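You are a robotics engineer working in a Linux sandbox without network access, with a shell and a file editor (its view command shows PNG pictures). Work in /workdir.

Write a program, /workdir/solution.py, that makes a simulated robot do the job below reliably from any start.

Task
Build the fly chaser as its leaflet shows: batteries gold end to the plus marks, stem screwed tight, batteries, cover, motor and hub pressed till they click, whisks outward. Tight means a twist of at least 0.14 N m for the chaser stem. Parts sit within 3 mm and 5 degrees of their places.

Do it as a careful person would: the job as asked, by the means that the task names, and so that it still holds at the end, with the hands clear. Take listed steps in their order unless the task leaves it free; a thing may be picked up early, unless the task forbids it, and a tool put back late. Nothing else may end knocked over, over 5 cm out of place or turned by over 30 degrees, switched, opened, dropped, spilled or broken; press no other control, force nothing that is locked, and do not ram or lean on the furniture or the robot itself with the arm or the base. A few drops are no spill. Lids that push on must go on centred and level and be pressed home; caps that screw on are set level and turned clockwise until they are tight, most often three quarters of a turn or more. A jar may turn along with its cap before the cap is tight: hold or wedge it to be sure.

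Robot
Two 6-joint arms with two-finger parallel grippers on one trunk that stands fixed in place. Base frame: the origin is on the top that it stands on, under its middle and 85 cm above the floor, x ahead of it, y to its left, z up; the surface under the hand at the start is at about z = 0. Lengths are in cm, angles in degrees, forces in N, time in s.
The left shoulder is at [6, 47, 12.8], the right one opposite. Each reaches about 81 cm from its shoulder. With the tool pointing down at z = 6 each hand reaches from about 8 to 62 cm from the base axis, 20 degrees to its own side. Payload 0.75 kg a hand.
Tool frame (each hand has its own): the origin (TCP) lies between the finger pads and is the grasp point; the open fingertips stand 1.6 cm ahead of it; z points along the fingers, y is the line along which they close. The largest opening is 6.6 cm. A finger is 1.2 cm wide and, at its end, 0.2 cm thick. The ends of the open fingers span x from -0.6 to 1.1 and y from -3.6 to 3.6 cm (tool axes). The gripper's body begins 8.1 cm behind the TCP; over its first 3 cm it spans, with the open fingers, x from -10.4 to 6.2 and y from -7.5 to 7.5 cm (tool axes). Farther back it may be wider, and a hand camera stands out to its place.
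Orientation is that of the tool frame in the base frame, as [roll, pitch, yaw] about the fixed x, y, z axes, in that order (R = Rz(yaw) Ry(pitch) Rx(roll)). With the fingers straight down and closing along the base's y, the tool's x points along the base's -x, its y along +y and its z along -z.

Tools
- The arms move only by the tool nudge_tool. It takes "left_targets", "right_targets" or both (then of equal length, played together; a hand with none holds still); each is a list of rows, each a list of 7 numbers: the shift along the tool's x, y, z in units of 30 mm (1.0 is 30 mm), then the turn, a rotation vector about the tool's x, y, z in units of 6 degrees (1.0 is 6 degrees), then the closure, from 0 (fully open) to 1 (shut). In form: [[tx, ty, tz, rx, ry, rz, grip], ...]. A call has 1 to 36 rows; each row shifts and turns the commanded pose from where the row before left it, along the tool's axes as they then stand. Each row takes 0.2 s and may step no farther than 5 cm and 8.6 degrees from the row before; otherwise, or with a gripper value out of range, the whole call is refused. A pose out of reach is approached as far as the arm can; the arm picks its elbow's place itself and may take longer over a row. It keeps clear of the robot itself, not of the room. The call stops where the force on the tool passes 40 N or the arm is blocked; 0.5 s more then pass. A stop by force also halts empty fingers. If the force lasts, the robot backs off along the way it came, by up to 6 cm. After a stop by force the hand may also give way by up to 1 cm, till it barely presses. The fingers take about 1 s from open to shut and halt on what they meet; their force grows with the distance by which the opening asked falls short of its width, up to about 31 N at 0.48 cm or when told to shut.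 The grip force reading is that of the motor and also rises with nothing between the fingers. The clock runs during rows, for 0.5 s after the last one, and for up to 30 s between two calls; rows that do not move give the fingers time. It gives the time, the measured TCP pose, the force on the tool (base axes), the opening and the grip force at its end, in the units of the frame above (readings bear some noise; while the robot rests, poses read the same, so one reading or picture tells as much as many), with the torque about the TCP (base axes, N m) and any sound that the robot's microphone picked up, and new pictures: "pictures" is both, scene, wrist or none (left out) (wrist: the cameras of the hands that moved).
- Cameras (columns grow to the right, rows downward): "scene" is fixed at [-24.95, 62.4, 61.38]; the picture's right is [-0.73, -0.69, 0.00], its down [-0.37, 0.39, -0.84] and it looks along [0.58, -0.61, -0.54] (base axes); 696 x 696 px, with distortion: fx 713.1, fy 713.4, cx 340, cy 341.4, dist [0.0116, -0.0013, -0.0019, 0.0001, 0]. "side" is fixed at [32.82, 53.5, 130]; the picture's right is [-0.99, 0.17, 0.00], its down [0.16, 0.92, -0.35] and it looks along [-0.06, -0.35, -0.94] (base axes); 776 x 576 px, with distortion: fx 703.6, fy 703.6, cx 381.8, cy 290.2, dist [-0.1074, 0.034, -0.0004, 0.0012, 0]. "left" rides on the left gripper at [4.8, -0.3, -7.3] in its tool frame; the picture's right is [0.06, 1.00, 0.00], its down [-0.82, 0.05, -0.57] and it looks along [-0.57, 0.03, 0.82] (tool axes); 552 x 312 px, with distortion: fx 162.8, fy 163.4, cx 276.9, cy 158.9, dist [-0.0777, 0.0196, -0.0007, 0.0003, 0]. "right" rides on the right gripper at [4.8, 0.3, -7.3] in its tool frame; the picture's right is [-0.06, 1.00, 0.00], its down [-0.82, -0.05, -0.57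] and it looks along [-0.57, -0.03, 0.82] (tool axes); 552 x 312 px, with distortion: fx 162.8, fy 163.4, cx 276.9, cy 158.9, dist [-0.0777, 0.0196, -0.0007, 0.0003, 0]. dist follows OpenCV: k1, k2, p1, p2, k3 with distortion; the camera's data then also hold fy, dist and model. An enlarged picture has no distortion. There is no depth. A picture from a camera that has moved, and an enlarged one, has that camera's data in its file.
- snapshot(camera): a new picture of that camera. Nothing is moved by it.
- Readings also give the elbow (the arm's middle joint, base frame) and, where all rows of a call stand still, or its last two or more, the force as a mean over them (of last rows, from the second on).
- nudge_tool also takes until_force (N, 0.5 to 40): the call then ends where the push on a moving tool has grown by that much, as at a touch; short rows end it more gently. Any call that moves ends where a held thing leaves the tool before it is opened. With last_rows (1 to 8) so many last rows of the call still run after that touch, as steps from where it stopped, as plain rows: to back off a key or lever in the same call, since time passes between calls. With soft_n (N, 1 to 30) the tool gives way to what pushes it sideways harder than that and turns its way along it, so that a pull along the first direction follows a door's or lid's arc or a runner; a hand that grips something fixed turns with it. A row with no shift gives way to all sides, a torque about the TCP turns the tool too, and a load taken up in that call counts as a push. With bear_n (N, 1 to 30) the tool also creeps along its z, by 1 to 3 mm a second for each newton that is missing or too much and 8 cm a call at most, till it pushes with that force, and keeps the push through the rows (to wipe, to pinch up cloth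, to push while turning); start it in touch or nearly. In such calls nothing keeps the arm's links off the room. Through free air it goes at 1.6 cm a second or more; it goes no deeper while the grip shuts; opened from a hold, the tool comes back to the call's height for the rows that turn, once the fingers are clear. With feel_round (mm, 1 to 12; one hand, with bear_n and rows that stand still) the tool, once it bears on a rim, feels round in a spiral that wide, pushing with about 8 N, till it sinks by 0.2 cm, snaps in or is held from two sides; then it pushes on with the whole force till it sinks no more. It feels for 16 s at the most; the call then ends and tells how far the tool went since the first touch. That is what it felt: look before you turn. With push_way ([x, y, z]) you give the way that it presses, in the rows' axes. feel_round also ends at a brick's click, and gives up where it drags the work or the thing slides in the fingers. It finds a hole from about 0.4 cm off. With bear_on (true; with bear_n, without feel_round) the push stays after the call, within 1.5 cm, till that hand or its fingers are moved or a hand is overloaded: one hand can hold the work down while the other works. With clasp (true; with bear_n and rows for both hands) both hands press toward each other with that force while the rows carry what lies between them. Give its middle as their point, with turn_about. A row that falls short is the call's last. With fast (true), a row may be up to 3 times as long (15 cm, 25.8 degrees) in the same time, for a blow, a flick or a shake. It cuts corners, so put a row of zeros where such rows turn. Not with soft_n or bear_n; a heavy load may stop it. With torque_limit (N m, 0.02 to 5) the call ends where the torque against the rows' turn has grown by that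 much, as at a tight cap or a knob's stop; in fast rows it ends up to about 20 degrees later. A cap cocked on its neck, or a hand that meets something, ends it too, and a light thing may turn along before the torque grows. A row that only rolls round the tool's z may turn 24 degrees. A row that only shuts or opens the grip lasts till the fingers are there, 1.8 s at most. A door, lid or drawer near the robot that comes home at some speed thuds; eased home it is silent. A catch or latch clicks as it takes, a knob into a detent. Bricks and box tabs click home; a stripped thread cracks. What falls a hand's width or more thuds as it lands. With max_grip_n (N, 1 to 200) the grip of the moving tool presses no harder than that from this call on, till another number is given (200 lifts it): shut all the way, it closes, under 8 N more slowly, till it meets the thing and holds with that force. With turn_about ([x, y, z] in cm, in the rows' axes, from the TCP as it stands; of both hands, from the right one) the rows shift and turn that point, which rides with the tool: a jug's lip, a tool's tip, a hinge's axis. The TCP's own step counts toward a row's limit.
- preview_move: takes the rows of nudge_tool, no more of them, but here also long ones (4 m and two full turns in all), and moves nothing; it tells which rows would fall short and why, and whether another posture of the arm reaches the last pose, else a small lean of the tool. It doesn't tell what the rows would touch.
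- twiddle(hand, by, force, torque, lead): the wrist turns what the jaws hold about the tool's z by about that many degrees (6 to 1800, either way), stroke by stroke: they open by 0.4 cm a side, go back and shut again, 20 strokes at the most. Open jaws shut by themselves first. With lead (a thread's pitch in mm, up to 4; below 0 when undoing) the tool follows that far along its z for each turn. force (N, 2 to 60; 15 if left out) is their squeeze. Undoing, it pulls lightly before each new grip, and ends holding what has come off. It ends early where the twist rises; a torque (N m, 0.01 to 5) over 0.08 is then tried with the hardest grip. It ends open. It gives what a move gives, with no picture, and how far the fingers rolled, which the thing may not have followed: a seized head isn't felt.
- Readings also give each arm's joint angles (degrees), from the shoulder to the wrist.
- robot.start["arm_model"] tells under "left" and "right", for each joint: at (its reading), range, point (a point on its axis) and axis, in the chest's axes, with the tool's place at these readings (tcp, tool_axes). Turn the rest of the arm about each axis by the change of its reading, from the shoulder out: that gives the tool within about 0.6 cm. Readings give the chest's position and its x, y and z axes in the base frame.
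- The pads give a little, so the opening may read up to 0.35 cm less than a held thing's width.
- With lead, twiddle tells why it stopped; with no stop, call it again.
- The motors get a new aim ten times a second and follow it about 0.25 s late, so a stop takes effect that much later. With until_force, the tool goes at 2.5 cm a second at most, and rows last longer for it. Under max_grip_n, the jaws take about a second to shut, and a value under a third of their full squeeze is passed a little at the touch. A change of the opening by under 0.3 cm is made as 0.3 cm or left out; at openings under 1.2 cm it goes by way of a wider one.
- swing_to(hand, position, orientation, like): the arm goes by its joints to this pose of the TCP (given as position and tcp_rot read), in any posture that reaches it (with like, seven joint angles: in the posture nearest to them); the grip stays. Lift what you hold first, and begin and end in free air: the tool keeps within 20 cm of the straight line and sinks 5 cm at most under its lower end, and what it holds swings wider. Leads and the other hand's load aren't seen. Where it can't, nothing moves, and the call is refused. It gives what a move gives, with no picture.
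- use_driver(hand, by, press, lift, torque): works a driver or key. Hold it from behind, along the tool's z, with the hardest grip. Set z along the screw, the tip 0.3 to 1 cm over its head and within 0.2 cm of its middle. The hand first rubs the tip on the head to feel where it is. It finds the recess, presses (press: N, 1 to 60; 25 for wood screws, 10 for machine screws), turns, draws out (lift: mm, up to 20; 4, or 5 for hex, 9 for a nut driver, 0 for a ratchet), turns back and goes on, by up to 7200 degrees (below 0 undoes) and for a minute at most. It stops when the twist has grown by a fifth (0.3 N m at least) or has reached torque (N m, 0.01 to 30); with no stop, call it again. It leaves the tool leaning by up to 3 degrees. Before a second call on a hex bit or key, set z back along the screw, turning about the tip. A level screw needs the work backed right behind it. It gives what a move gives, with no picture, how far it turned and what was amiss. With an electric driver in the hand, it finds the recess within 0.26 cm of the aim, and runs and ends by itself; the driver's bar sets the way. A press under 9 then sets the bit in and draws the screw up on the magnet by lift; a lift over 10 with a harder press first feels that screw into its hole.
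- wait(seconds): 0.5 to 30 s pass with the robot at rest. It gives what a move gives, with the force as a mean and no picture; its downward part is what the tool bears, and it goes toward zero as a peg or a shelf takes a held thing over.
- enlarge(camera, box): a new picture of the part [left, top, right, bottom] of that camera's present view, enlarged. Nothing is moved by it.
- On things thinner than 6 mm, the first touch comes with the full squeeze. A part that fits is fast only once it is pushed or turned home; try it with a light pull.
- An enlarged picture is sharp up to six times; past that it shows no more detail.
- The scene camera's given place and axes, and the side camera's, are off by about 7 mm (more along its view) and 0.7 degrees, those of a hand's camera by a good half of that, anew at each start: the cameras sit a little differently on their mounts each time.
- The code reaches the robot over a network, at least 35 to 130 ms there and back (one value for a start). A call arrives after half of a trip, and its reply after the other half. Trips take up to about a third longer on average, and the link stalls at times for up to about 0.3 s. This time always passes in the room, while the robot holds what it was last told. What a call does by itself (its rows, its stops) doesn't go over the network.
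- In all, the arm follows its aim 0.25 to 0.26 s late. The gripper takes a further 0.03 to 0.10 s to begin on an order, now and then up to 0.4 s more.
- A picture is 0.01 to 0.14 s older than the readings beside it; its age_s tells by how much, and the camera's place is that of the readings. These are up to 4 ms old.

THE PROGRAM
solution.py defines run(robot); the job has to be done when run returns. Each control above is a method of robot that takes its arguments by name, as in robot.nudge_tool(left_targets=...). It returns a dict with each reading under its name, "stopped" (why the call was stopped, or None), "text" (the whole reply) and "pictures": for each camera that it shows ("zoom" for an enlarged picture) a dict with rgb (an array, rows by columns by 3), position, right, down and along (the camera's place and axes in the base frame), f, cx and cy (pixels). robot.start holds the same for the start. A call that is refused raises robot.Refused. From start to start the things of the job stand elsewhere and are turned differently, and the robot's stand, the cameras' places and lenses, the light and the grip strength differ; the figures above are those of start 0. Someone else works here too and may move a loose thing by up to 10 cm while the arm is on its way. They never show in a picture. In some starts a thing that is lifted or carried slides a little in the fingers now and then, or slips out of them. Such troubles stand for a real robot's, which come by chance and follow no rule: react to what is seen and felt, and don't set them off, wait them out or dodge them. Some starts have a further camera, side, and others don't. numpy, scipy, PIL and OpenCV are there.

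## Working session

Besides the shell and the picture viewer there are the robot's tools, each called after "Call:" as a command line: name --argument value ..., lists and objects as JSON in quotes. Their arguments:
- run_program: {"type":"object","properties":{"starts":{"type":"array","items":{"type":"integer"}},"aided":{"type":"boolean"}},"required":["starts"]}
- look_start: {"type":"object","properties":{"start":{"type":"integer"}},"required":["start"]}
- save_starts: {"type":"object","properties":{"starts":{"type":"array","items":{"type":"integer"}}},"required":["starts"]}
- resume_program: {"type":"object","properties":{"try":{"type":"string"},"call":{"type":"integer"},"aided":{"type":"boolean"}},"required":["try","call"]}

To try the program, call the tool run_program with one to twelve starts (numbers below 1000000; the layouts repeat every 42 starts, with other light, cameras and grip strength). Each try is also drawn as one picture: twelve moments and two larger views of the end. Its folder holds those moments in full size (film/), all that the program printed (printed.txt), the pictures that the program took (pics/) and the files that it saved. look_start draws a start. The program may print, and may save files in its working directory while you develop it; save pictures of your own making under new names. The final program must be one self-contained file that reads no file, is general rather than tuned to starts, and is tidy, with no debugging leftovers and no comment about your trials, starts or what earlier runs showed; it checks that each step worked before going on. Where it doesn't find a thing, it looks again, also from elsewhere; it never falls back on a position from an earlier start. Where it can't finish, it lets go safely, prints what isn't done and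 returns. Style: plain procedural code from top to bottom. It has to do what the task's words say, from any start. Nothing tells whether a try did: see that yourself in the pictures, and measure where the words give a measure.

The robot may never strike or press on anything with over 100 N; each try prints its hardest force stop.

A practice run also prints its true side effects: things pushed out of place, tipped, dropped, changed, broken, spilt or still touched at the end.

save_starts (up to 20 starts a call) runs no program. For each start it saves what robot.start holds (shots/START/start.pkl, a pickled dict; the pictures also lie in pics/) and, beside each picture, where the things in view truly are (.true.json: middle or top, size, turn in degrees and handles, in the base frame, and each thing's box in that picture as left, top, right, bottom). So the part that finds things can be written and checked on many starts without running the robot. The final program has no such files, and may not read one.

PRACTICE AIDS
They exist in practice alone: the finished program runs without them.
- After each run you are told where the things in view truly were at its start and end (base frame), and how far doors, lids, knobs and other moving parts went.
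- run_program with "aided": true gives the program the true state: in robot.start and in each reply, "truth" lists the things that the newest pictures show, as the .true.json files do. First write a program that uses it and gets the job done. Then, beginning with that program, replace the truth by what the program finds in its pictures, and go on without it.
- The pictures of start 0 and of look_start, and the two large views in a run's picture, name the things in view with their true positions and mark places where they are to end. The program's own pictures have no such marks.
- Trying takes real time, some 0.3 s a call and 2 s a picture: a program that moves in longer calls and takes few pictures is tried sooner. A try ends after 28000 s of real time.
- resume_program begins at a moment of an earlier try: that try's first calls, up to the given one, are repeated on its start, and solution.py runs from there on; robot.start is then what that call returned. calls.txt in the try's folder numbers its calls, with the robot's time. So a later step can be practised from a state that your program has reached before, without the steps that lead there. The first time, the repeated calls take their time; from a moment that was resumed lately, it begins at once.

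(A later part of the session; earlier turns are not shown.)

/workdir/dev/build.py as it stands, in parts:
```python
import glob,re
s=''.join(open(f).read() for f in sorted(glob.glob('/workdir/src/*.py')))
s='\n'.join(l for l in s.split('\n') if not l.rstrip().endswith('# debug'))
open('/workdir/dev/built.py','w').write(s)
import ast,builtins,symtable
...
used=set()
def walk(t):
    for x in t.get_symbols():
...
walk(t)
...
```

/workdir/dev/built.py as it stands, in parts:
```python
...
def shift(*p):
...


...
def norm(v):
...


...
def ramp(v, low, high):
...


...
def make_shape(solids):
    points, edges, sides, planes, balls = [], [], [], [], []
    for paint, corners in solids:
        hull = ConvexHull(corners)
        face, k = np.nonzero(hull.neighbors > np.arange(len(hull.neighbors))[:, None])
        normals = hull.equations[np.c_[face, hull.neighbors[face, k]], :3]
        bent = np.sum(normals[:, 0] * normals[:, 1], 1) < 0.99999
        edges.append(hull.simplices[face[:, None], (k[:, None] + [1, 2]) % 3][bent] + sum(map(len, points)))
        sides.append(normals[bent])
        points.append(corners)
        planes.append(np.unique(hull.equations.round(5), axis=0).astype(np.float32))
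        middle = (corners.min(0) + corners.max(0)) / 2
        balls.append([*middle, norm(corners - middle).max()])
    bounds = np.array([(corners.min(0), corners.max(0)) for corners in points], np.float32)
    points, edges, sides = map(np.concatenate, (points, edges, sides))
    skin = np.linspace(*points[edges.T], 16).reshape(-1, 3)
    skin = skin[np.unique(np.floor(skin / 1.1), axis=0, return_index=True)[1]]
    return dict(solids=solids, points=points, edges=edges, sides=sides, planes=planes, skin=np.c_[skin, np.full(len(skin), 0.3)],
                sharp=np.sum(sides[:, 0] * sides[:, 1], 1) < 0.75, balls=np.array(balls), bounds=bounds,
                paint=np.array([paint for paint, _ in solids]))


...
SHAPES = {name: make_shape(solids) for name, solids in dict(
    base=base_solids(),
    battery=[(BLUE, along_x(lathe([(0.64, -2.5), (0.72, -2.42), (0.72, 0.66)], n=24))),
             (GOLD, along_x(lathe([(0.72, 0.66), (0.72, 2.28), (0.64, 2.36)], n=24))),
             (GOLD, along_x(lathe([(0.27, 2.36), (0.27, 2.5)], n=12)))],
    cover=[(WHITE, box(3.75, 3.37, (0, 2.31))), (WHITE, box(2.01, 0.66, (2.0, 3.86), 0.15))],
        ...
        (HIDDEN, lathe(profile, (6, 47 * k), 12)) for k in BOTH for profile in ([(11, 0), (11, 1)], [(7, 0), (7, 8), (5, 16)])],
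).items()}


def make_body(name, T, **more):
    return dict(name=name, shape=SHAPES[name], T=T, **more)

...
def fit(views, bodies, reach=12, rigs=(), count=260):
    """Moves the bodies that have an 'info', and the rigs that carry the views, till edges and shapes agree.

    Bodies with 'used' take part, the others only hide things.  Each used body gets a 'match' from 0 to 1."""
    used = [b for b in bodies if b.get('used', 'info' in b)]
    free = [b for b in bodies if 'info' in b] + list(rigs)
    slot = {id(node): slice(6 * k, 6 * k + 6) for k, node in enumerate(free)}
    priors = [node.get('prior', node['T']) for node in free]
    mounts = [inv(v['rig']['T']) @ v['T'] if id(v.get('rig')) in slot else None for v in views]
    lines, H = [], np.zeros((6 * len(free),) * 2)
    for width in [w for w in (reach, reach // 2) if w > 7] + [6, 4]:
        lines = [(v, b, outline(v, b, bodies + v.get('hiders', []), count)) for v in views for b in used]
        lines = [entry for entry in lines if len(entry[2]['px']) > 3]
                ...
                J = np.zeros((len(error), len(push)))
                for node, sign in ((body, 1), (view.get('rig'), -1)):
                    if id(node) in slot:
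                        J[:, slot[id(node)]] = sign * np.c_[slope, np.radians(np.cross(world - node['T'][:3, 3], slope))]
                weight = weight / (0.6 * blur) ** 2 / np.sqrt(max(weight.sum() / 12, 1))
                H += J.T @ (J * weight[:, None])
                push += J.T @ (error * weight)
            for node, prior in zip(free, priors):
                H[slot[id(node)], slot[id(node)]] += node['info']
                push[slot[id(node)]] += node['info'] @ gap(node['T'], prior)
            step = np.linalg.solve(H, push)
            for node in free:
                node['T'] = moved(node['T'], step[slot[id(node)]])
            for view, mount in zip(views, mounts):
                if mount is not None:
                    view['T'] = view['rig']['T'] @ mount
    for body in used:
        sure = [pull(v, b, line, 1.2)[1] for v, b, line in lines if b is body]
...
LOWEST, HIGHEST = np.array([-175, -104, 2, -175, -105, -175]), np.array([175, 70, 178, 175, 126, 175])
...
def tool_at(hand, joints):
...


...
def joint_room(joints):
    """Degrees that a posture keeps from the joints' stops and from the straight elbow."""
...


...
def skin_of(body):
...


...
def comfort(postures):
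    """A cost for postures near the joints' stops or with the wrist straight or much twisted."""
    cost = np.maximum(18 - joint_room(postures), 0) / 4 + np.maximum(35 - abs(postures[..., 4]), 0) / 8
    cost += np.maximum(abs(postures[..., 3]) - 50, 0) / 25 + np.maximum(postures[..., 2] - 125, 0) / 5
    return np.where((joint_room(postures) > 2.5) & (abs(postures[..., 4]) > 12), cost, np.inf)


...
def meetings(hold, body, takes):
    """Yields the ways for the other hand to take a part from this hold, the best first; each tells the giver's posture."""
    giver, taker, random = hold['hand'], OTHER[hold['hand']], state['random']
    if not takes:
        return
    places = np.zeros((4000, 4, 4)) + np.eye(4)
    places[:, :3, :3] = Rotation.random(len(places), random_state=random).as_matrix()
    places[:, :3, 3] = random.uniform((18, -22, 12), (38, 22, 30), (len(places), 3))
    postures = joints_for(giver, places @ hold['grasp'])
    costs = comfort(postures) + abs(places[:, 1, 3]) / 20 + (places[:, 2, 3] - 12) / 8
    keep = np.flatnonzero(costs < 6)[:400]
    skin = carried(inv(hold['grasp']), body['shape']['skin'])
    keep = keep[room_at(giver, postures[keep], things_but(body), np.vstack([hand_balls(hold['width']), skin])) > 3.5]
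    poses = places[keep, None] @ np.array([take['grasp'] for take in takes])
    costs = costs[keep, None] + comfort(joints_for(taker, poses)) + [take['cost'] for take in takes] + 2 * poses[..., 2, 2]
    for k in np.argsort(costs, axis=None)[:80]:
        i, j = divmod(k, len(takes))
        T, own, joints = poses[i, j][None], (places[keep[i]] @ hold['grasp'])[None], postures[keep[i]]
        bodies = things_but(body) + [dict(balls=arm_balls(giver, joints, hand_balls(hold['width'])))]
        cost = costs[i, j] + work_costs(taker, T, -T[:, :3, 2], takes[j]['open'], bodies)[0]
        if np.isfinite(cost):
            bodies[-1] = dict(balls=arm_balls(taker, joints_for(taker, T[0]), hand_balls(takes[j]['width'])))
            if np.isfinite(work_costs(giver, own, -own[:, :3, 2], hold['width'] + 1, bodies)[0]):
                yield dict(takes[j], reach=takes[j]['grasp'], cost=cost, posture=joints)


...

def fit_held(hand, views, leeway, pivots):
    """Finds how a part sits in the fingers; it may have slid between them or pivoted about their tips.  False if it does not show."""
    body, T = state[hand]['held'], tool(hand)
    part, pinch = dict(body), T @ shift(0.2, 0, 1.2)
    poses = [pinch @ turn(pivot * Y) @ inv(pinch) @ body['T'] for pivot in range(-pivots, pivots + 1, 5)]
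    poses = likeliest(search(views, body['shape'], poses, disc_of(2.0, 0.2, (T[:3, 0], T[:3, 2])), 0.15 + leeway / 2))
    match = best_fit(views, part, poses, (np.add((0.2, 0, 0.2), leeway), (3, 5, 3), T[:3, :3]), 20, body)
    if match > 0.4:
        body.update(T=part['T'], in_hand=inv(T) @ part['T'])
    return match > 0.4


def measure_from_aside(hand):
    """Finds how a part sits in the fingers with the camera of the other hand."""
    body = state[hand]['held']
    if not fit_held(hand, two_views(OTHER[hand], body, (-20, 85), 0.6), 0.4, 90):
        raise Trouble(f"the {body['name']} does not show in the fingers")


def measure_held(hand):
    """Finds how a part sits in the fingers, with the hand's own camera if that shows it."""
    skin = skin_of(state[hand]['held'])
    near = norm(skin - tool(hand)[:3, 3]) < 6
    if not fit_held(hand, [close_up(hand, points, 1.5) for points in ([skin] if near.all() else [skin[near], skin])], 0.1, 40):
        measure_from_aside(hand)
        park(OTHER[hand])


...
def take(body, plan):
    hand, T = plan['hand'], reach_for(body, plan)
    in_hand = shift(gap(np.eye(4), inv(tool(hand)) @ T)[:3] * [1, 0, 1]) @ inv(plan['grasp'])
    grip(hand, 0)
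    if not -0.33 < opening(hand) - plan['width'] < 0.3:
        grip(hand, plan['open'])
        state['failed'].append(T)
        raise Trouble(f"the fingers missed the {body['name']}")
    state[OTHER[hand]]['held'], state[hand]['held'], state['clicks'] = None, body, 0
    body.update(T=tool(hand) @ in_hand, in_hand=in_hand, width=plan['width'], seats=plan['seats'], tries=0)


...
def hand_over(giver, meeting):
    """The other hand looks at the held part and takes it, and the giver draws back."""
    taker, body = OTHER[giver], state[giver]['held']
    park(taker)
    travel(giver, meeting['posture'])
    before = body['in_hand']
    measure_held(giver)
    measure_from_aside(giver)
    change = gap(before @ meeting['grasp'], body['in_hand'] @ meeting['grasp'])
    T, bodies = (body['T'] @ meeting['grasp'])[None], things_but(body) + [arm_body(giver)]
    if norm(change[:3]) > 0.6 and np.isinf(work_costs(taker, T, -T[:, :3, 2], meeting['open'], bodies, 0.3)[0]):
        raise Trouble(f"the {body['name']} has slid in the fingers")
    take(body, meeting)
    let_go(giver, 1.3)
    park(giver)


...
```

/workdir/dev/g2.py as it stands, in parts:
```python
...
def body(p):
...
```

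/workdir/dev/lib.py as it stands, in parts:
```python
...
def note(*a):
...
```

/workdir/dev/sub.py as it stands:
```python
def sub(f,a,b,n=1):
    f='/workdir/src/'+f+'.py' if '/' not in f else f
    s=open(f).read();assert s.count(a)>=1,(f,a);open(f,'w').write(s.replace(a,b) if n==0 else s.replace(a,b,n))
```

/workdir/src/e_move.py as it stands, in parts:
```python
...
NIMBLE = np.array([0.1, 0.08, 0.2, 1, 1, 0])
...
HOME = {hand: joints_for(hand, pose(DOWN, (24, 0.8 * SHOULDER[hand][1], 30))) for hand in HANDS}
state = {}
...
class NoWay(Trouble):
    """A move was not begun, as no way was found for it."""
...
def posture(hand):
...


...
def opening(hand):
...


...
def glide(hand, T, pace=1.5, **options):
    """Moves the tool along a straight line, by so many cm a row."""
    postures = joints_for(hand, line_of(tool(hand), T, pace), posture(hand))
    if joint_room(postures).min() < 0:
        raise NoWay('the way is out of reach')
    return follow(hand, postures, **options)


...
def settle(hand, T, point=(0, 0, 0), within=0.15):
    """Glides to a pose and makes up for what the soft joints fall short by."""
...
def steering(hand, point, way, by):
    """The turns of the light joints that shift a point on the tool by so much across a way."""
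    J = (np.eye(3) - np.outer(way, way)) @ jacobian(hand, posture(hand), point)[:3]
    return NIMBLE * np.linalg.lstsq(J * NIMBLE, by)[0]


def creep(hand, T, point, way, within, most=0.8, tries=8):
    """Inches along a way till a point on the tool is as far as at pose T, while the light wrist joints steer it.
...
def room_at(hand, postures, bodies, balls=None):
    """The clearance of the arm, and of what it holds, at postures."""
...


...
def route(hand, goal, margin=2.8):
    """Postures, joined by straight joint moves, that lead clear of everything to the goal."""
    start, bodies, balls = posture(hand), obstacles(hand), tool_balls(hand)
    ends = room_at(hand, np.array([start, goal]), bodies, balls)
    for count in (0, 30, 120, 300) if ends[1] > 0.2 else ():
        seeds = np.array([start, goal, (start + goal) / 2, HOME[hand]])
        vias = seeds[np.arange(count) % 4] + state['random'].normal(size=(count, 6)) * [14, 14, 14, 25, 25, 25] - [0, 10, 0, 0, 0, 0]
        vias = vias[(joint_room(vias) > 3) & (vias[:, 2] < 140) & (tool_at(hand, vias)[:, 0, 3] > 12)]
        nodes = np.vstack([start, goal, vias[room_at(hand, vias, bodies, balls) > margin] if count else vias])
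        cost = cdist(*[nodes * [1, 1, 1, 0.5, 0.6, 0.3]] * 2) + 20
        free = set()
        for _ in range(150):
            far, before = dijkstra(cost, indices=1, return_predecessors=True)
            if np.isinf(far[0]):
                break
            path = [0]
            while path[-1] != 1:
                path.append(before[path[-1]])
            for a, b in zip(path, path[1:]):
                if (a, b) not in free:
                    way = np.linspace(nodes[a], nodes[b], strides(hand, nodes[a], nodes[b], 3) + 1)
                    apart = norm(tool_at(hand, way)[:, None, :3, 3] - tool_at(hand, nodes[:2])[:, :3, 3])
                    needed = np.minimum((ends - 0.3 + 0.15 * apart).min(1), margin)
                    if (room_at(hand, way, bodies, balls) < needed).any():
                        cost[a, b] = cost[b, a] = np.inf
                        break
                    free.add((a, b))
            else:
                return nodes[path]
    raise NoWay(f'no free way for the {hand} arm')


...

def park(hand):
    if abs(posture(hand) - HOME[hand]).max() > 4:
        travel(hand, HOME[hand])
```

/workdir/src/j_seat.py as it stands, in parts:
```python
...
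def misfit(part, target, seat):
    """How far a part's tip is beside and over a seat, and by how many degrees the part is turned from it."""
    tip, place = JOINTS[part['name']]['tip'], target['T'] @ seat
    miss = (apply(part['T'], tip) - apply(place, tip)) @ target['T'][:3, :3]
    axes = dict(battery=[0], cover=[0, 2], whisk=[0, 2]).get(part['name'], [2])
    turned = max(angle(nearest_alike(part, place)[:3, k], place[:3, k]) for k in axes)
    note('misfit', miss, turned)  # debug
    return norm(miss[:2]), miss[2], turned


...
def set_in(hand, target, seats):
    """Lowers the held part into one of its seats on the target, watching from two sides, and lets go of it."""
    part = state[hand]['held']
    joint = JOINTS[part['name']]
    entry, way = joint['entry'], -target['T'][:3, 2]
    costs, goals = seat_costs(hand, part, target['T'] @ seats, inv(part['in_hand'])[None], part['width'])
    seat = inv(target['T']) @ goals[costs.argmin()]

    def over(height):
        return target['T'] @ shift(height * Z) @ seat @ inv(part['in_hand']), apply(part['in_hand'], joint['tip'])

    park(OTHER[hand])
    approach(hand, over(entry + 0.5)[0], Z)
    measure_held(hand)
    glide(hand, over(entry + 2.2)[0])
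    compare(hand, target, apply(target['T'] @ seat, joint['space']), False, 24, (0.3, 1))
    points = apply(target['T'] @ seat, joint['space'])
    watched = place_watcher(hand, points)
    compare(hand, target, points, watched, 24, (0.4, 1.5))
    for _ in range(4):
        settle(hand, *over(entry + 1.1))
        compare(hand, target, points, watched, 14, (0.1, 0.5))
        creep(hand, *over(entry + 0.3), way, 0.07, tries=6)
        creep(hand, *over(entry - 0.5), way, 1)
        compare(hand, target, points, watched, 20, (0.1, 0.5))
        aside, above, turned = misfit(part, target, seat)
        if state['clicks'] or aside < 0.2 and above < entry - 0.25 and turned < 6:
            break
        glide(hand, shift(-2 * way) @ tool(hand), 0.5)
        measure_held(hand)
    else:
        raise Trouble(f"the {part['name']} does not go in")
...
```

```bash
cd /workdir; cp -r src /tmp/src_058; cat > /tmp/e.py <<'E'
exec(open('/workdir/dev/sub.py').read())
# 1
sub('e_move',"np.linalg.lstsq(J * NIMBLE, by)[0]","np.linalg.lstsq(J * NIMBLE, by, rcond=0.01)[0]")
# 2 spin lock
sub('b_shapes',"paint=np.array([paint for paint, _ in solids]))","paint=np.array([paint for paint, _ in solids]), spin=np.zeros(3))")
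sub('b_shapes',""").items()}


def make_body""",""").items()}
SHAPES['battery']['spin'], SHAPES['stem']['spin'], SHAPES['motor']['spin'] = X, Z, Z


def make_body""")
sub('c_fit',"""                H[slot[id(node)], slot[id(node)]] += node['info']
""","""                spin = np.r_[0, 0, 0, node['T'][:3, :3] @ node['shape']['spin']] if 'shape' in node else np.zeros(6)
                H[slot[id(node)], slot[id(node)]] += node['info'] + 1000 * np.outer(spin, spin)
""")
sub('c_fit',"""    Bodies with 'used' take part, the others only hide things.  Each used body gets a 'match' from 0 to 1.\"\"\"""",
"""    Bodies with 'used' take part, the others only hide things.  Each used body gets a 'match' from 0 to 1.
    A round body is kept from spinning, as that does not show.\"\"\"""")
# 3 reach
sub('i_grasp',"""    \"\"\"A cost for postures near the joints' stops or with the wrist straight or much twisted.\"\"\"
""","""    \"\"\"A cost for postures near the joints' stops, with the elbow or the wrist straight, or the wrist much twisted.\"\"\"
""")
sub('i_grasp',"np.maximum(postures[..., 2] - 125, 0) / 5\n","np.maximum(postures[..., 2] - 125, 0) / 5 + np.maximum(40 - postures[..., 2], 0) / 2\n")
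sub('e_move',"""    if joint_room(postures).min() < 0:
        raise NoWay('the way is out of reach')""","""    if not ((postures > LOWEST) & (postures < HIGHEST) & (postures[:, 2:3] > 15)).all():
        raise NoWay('the way is out of reach')""")
# 4
sub('j_hold',"if not -0.33 < opening(hand) - plan['width'] < 0.3:","if not 0.96 * plan['width'] - 0.33 < opening(hand) < plan['width'] + 0.3:")
# 5
sub('j_hold',"""    measure_held(giver)
    measure_from_aside(giver)
    change""","""    measure_held(giver)
    change""")
sub('j_hold',"""has slid in the fingers")
""","""has slid in the fingers")
    measure_from_aside(giver)
""")
# 6
sub('j_hold',"""def fit_held(hand, views, leeway, pivots):
    \"\"\"Finds how a part sits in the fingers; it may have slid between them or pivoted about their tips.  False if it does not show.\"\"\"""",
"""def fit_held(hand, views, leeway, pivots, wary):
    \"\"\"Finds how a part sits in the fingers; it may have slid between them or pivoted about their tips.

    False if it does not show; where the part seems to have moved far, it has to match better by a wary amount.\"\"\"""")
sub('j_hold',"""    if match > 0.4:
        body.update(T=part['T'], in_hand=inv(T) @ part['T'])
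    return match > 0.4""","""    shows = match > 0.34 + wary * ramp(norm(skin_of(part) - skin_of(body)).max(), 0.5, 2)
    if shows:
        body.update(T=part['T'], in_hand=inv(T) @ part['T'])
    return shows""")
sub('j_hold',"(-20, 85), 0.6), 0.4, 90):","(-20, 85), 0.6), 0.4, 90, 0.08):")
sub('j_hold',"[skin[near], skin])], 0.1, 40):","[skin[near], skin])], 0.1, 40, 0.3):")
# 7
sub('j_seat',"""    def over(height):
        return target['T'] @ shift(height * Z) @ seat""","""    def over(height, x=0.0, y=0.0):
        return target['T'] @ shift(x, y, height) @ seat""")
sub('j_seat',"""    for _ in range(4):
        settle(hand, *over(entry + 1.1))""","""    for off in ((0, 0), (0, 0), (0, 0.15), (0, -0.15), (0.15, 0), (-0.15, 0)):
        settle(hand, *over(entry + 1.1))""")
sub('j_seat',"""*over(entry + 0.3), way, 0.07, tries=6)
        creep(hand, *over(entry - 0.5), way, 1)""","""*over(entry + 0.3, *off), way, 0.07, tries=6)
        creep(hand, *over(entry - 0.5, *off), way, 1)""")
sub('j_seat',"""    \"\"\"Lowers the held part into one of its seats on the target, watching from two sides, and lets go of it.\"\"\"""",
"""    \"\"\"Lowers the held part into one of its seats on the target, watching from two sides, and lets go of it.

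    If it keeps catching on the rim, it is tried a little to each side.\"\"\"""")
sub('j_seat',"""    note('misfit', miss, turned)  # debug
    return norm(miss[:2]), miss[2], turned""","""    note('misfit', miss, turned)  # debug
    return norm(miss[:2] * [0.6 if part['name'] == 'battery' else 1, 1]), miss[2], turned""")
sub('j_seat',"""    \"\"\"How far a part's tip is beside and over a seat, and by how many degrees the part is turned from it.\"\"\"""",
"""    \"\"\"How far a part's tip is beside and over a seat, and by how many degrees the part is turned from it.

    A battery has more play along its length.\"\"\"""")
# 8
sub('e_move',"""    \"\"\"Postures, joined by straight joint moves, that lead clear of everything to the goal.\"\"\"""",
"""    \"\"\"Postures, joined by straight joint moves, that lead clear of everything to the goal; a part is carried as low as can be.\"\"\"""")
sub('e_move',"""    for count in (0, 30, 120, 300) if ends[1] > 0.2 else ():
        seeds = np.array([start, goal, (start + goal) / 2, HOME[hand]])
        vias = seeds[np.arange(count) % 4] + state['random'].normal(size=(count, 6)) * [14, 14, 14, 25, 25, 25] - [0, 10, 0, 0, 0, 0]
        vias = vias[(joint_room(vias) > 3) & (vias[:, 2] < 140) & (tool_at(hand, vias)[:, 0, 3] > 12)]
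        nodes = np.vstack([start, goal, vias[room_at(hand, vias, bodies, balls) > margin] if count else vias])
""","""    seeds = np.array([start, goal, (start + goal) / 2, HOME[hand]])
    level = tool_at(hand, seeds[:2])[:, 2, 3].max() if state[hand]['held'] is not None else np.inf
    for count, above in ((0, 3), (50, 3), (80, 7), (100, 12), (120, np.inf), (250, np.inf)) if ends[1] > 0.2 else ():
        vias = np.tile(seeds, (5 * count, 1)) + state['random'].normal((0, -10, 0, 0, 0, 0), (14, 14, 14, 25, 25, 25), (20 * count, 6))
        x, _, z = tool_at(hand, vias)[:, :3, 3].T
        vias = vias[(joint_room(vias) > 3) & (vias[:, 2] < 140) & (x > 12) & (z > 4) & (z < level + above)][:count]
        nodes = np.vstack([start, goal, vias[room_at(hand, vias, bodies, balls) > margin] if len(vias) else vias])
""")
sub('e_move',"""                    apart = norm(tool_at(hand, way)[:, None, :3, 3] - tool_at(hand, nodes[:2])[:, :3, 3])
                    needed = np.minimum((ends - 0.3 + 0.15 * apart).min(1), margin)
                    if (room_at(hand, way, bodies, balls) < needed).any():""","""                    places = tool_at(hand, way)[:, :3, 3]
                    needed = np.minimum((ends - 0.3 + 0.15 * cdist(places, tool_at(hand, seeds[:2])[:, :3, 3])).min(1), margin)
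                    if places[:, 2].max() > level + above + 1 or (room_at(hand, way, bodies, balls) < needed).any():""")
sub('e_move',"""def park(hand):
    if abs(posture(hand) - HOME[hand]).max() > 4:""","""def park(hand):
    \"\"\"Takes an empty hand out of the way.\"\"\"
    if state[hand]['held'] is None and abs(posture(hand) - HOME[hand]).max() > 4:""")
sub('i_grasp',"random.uniform((18, -22, 12), (38, 22, 30), (len(places), 3))","random.uniform((18, -22, 9), (38, 22, 28), (len(places), 3))")
sub('i_grasp',"(places[:, 2, 3] - 12) / 8\n    keep = np.flatnonzero(costs < 6)[:400]","(places[:, 2, 3] - 9) / 5\n    keep = np.flatnonzero(costs < 7)[:500]")
E
python3 /tmp/e.py; python3 dev/build.py; sed -n '/^def route/,/^def travel/p' src/e_move.py
```

```text
2220 lines; undefined [] unused ['clear_of_hand', 'heading', 'run'] longest 149
def route(hand, goal, margin=2.8):
    """Postures, joined by straight joint moves, that lead clear of everything to the goal; a part is carried as low as can be."""
    start, bodies, balls = posture(hand), obstacles(hand), tool_balls(hand)
    ends = room_at(hand, np.array([start, goal]), bodies, balls)
    seeds = np.array([start, goal, (start + goal) / 2, HOME[hand]])
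    level = tool_at(hand, seeds[:2])[:, 2, 3].max() if state[hand]['held'] is not None else np.inf
    for count, above in ((0, 3), (50, 3), (80, 7), (100, 12), (120, np.inf), (250, np.inf)) if ends[1] > 0.2 else ():
        vias = np.tile(seeds, (5 * count, 1)) + state['random'].normal((0, -10, 0, 0, 0, 0), (14, 14, 14, 25, 25, 25), (20 * count, 6))
        x, _, z = tool_at(hand, vias)[:, :3, 3].T
        vias = vias[(joint_room(vias) > 3) & (vias[:, 2] < 140) & (x > 12) & (z > 4) & (z < level + above)][:count]
        nodes = np.vstack([start, goal, vias[room_at(hand, vias, bodies, balls) > margin] if len(vias) else vias])
        cost = cdist(*[nodes * [1, 1, 1, 0.5, 0.6, 0.3]] * 2) + 20
        free = set()
        for _ in range(150):
            far, before = dijkstra(cost, indices=1, return_predecessors=True)
            if np.isinf(far[0]):
                break
            path = [0]
            while path[-1] != 1:
                path.append(before[path[-1]])
            for a, b in zip(path, path[1:]):
                if (a, b) not in free:
                    way = np.linspace(nodes[a], nodes[b], strides(hand, nodes[a], nodes[b], 3) + 1)
                    places = tool_at(hand, way)[:, :3, 3]
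                    needed = np.minimum((ends - 0.3 + 0.15 * cdist(places, tool_at(hand, seeds[:2])[:, :3, 3])).min(1), margin)
                    if places[:, 2].max() > level + above + 1 or (room_at(hand, way, bodies, balls) < needed).any():
                        cost[a, b] = cost[b, a] = np.inf
                        break
                    free.add((a, b))
            else:
                return nodes[path]
    raise NoWay(f'no free way for the {hand} arm')


def travel(hand, goal):
```

```bash
cd /workdir; python3 - <<'E'
exec(open('/workdir/dev/sub.py').read())
sub('e_move',"level = tool_at(hand, seeds[:2])[:, 2, 3].max() if","level = tool_at(hand, seeds[:2])[:, 2, 3].max(initial=10) if")
E
cat > dev/sum.sh <<'E'
#!/bin/bash
cd /workdir/runs
for d in $1*; do echo "== $d"; grep 'TROUBLE\|END\|HOME' $d/log.txt | cut -c1-330 | sed 's/HOME \([a-z]*\).*/\1/; s/TROUBLE/!/' | tr '\n' ';'; echo; done
E
chmod +x dev/sum.sh; rm -rf runs/04[0-7]_*/rec*.pkl runs/04[0-7]_*/pics; cat solution.py
```

```text
exec(open('/workdir/dev/lib.py').read())
def run(robot): run_job(Rec(robot))
```

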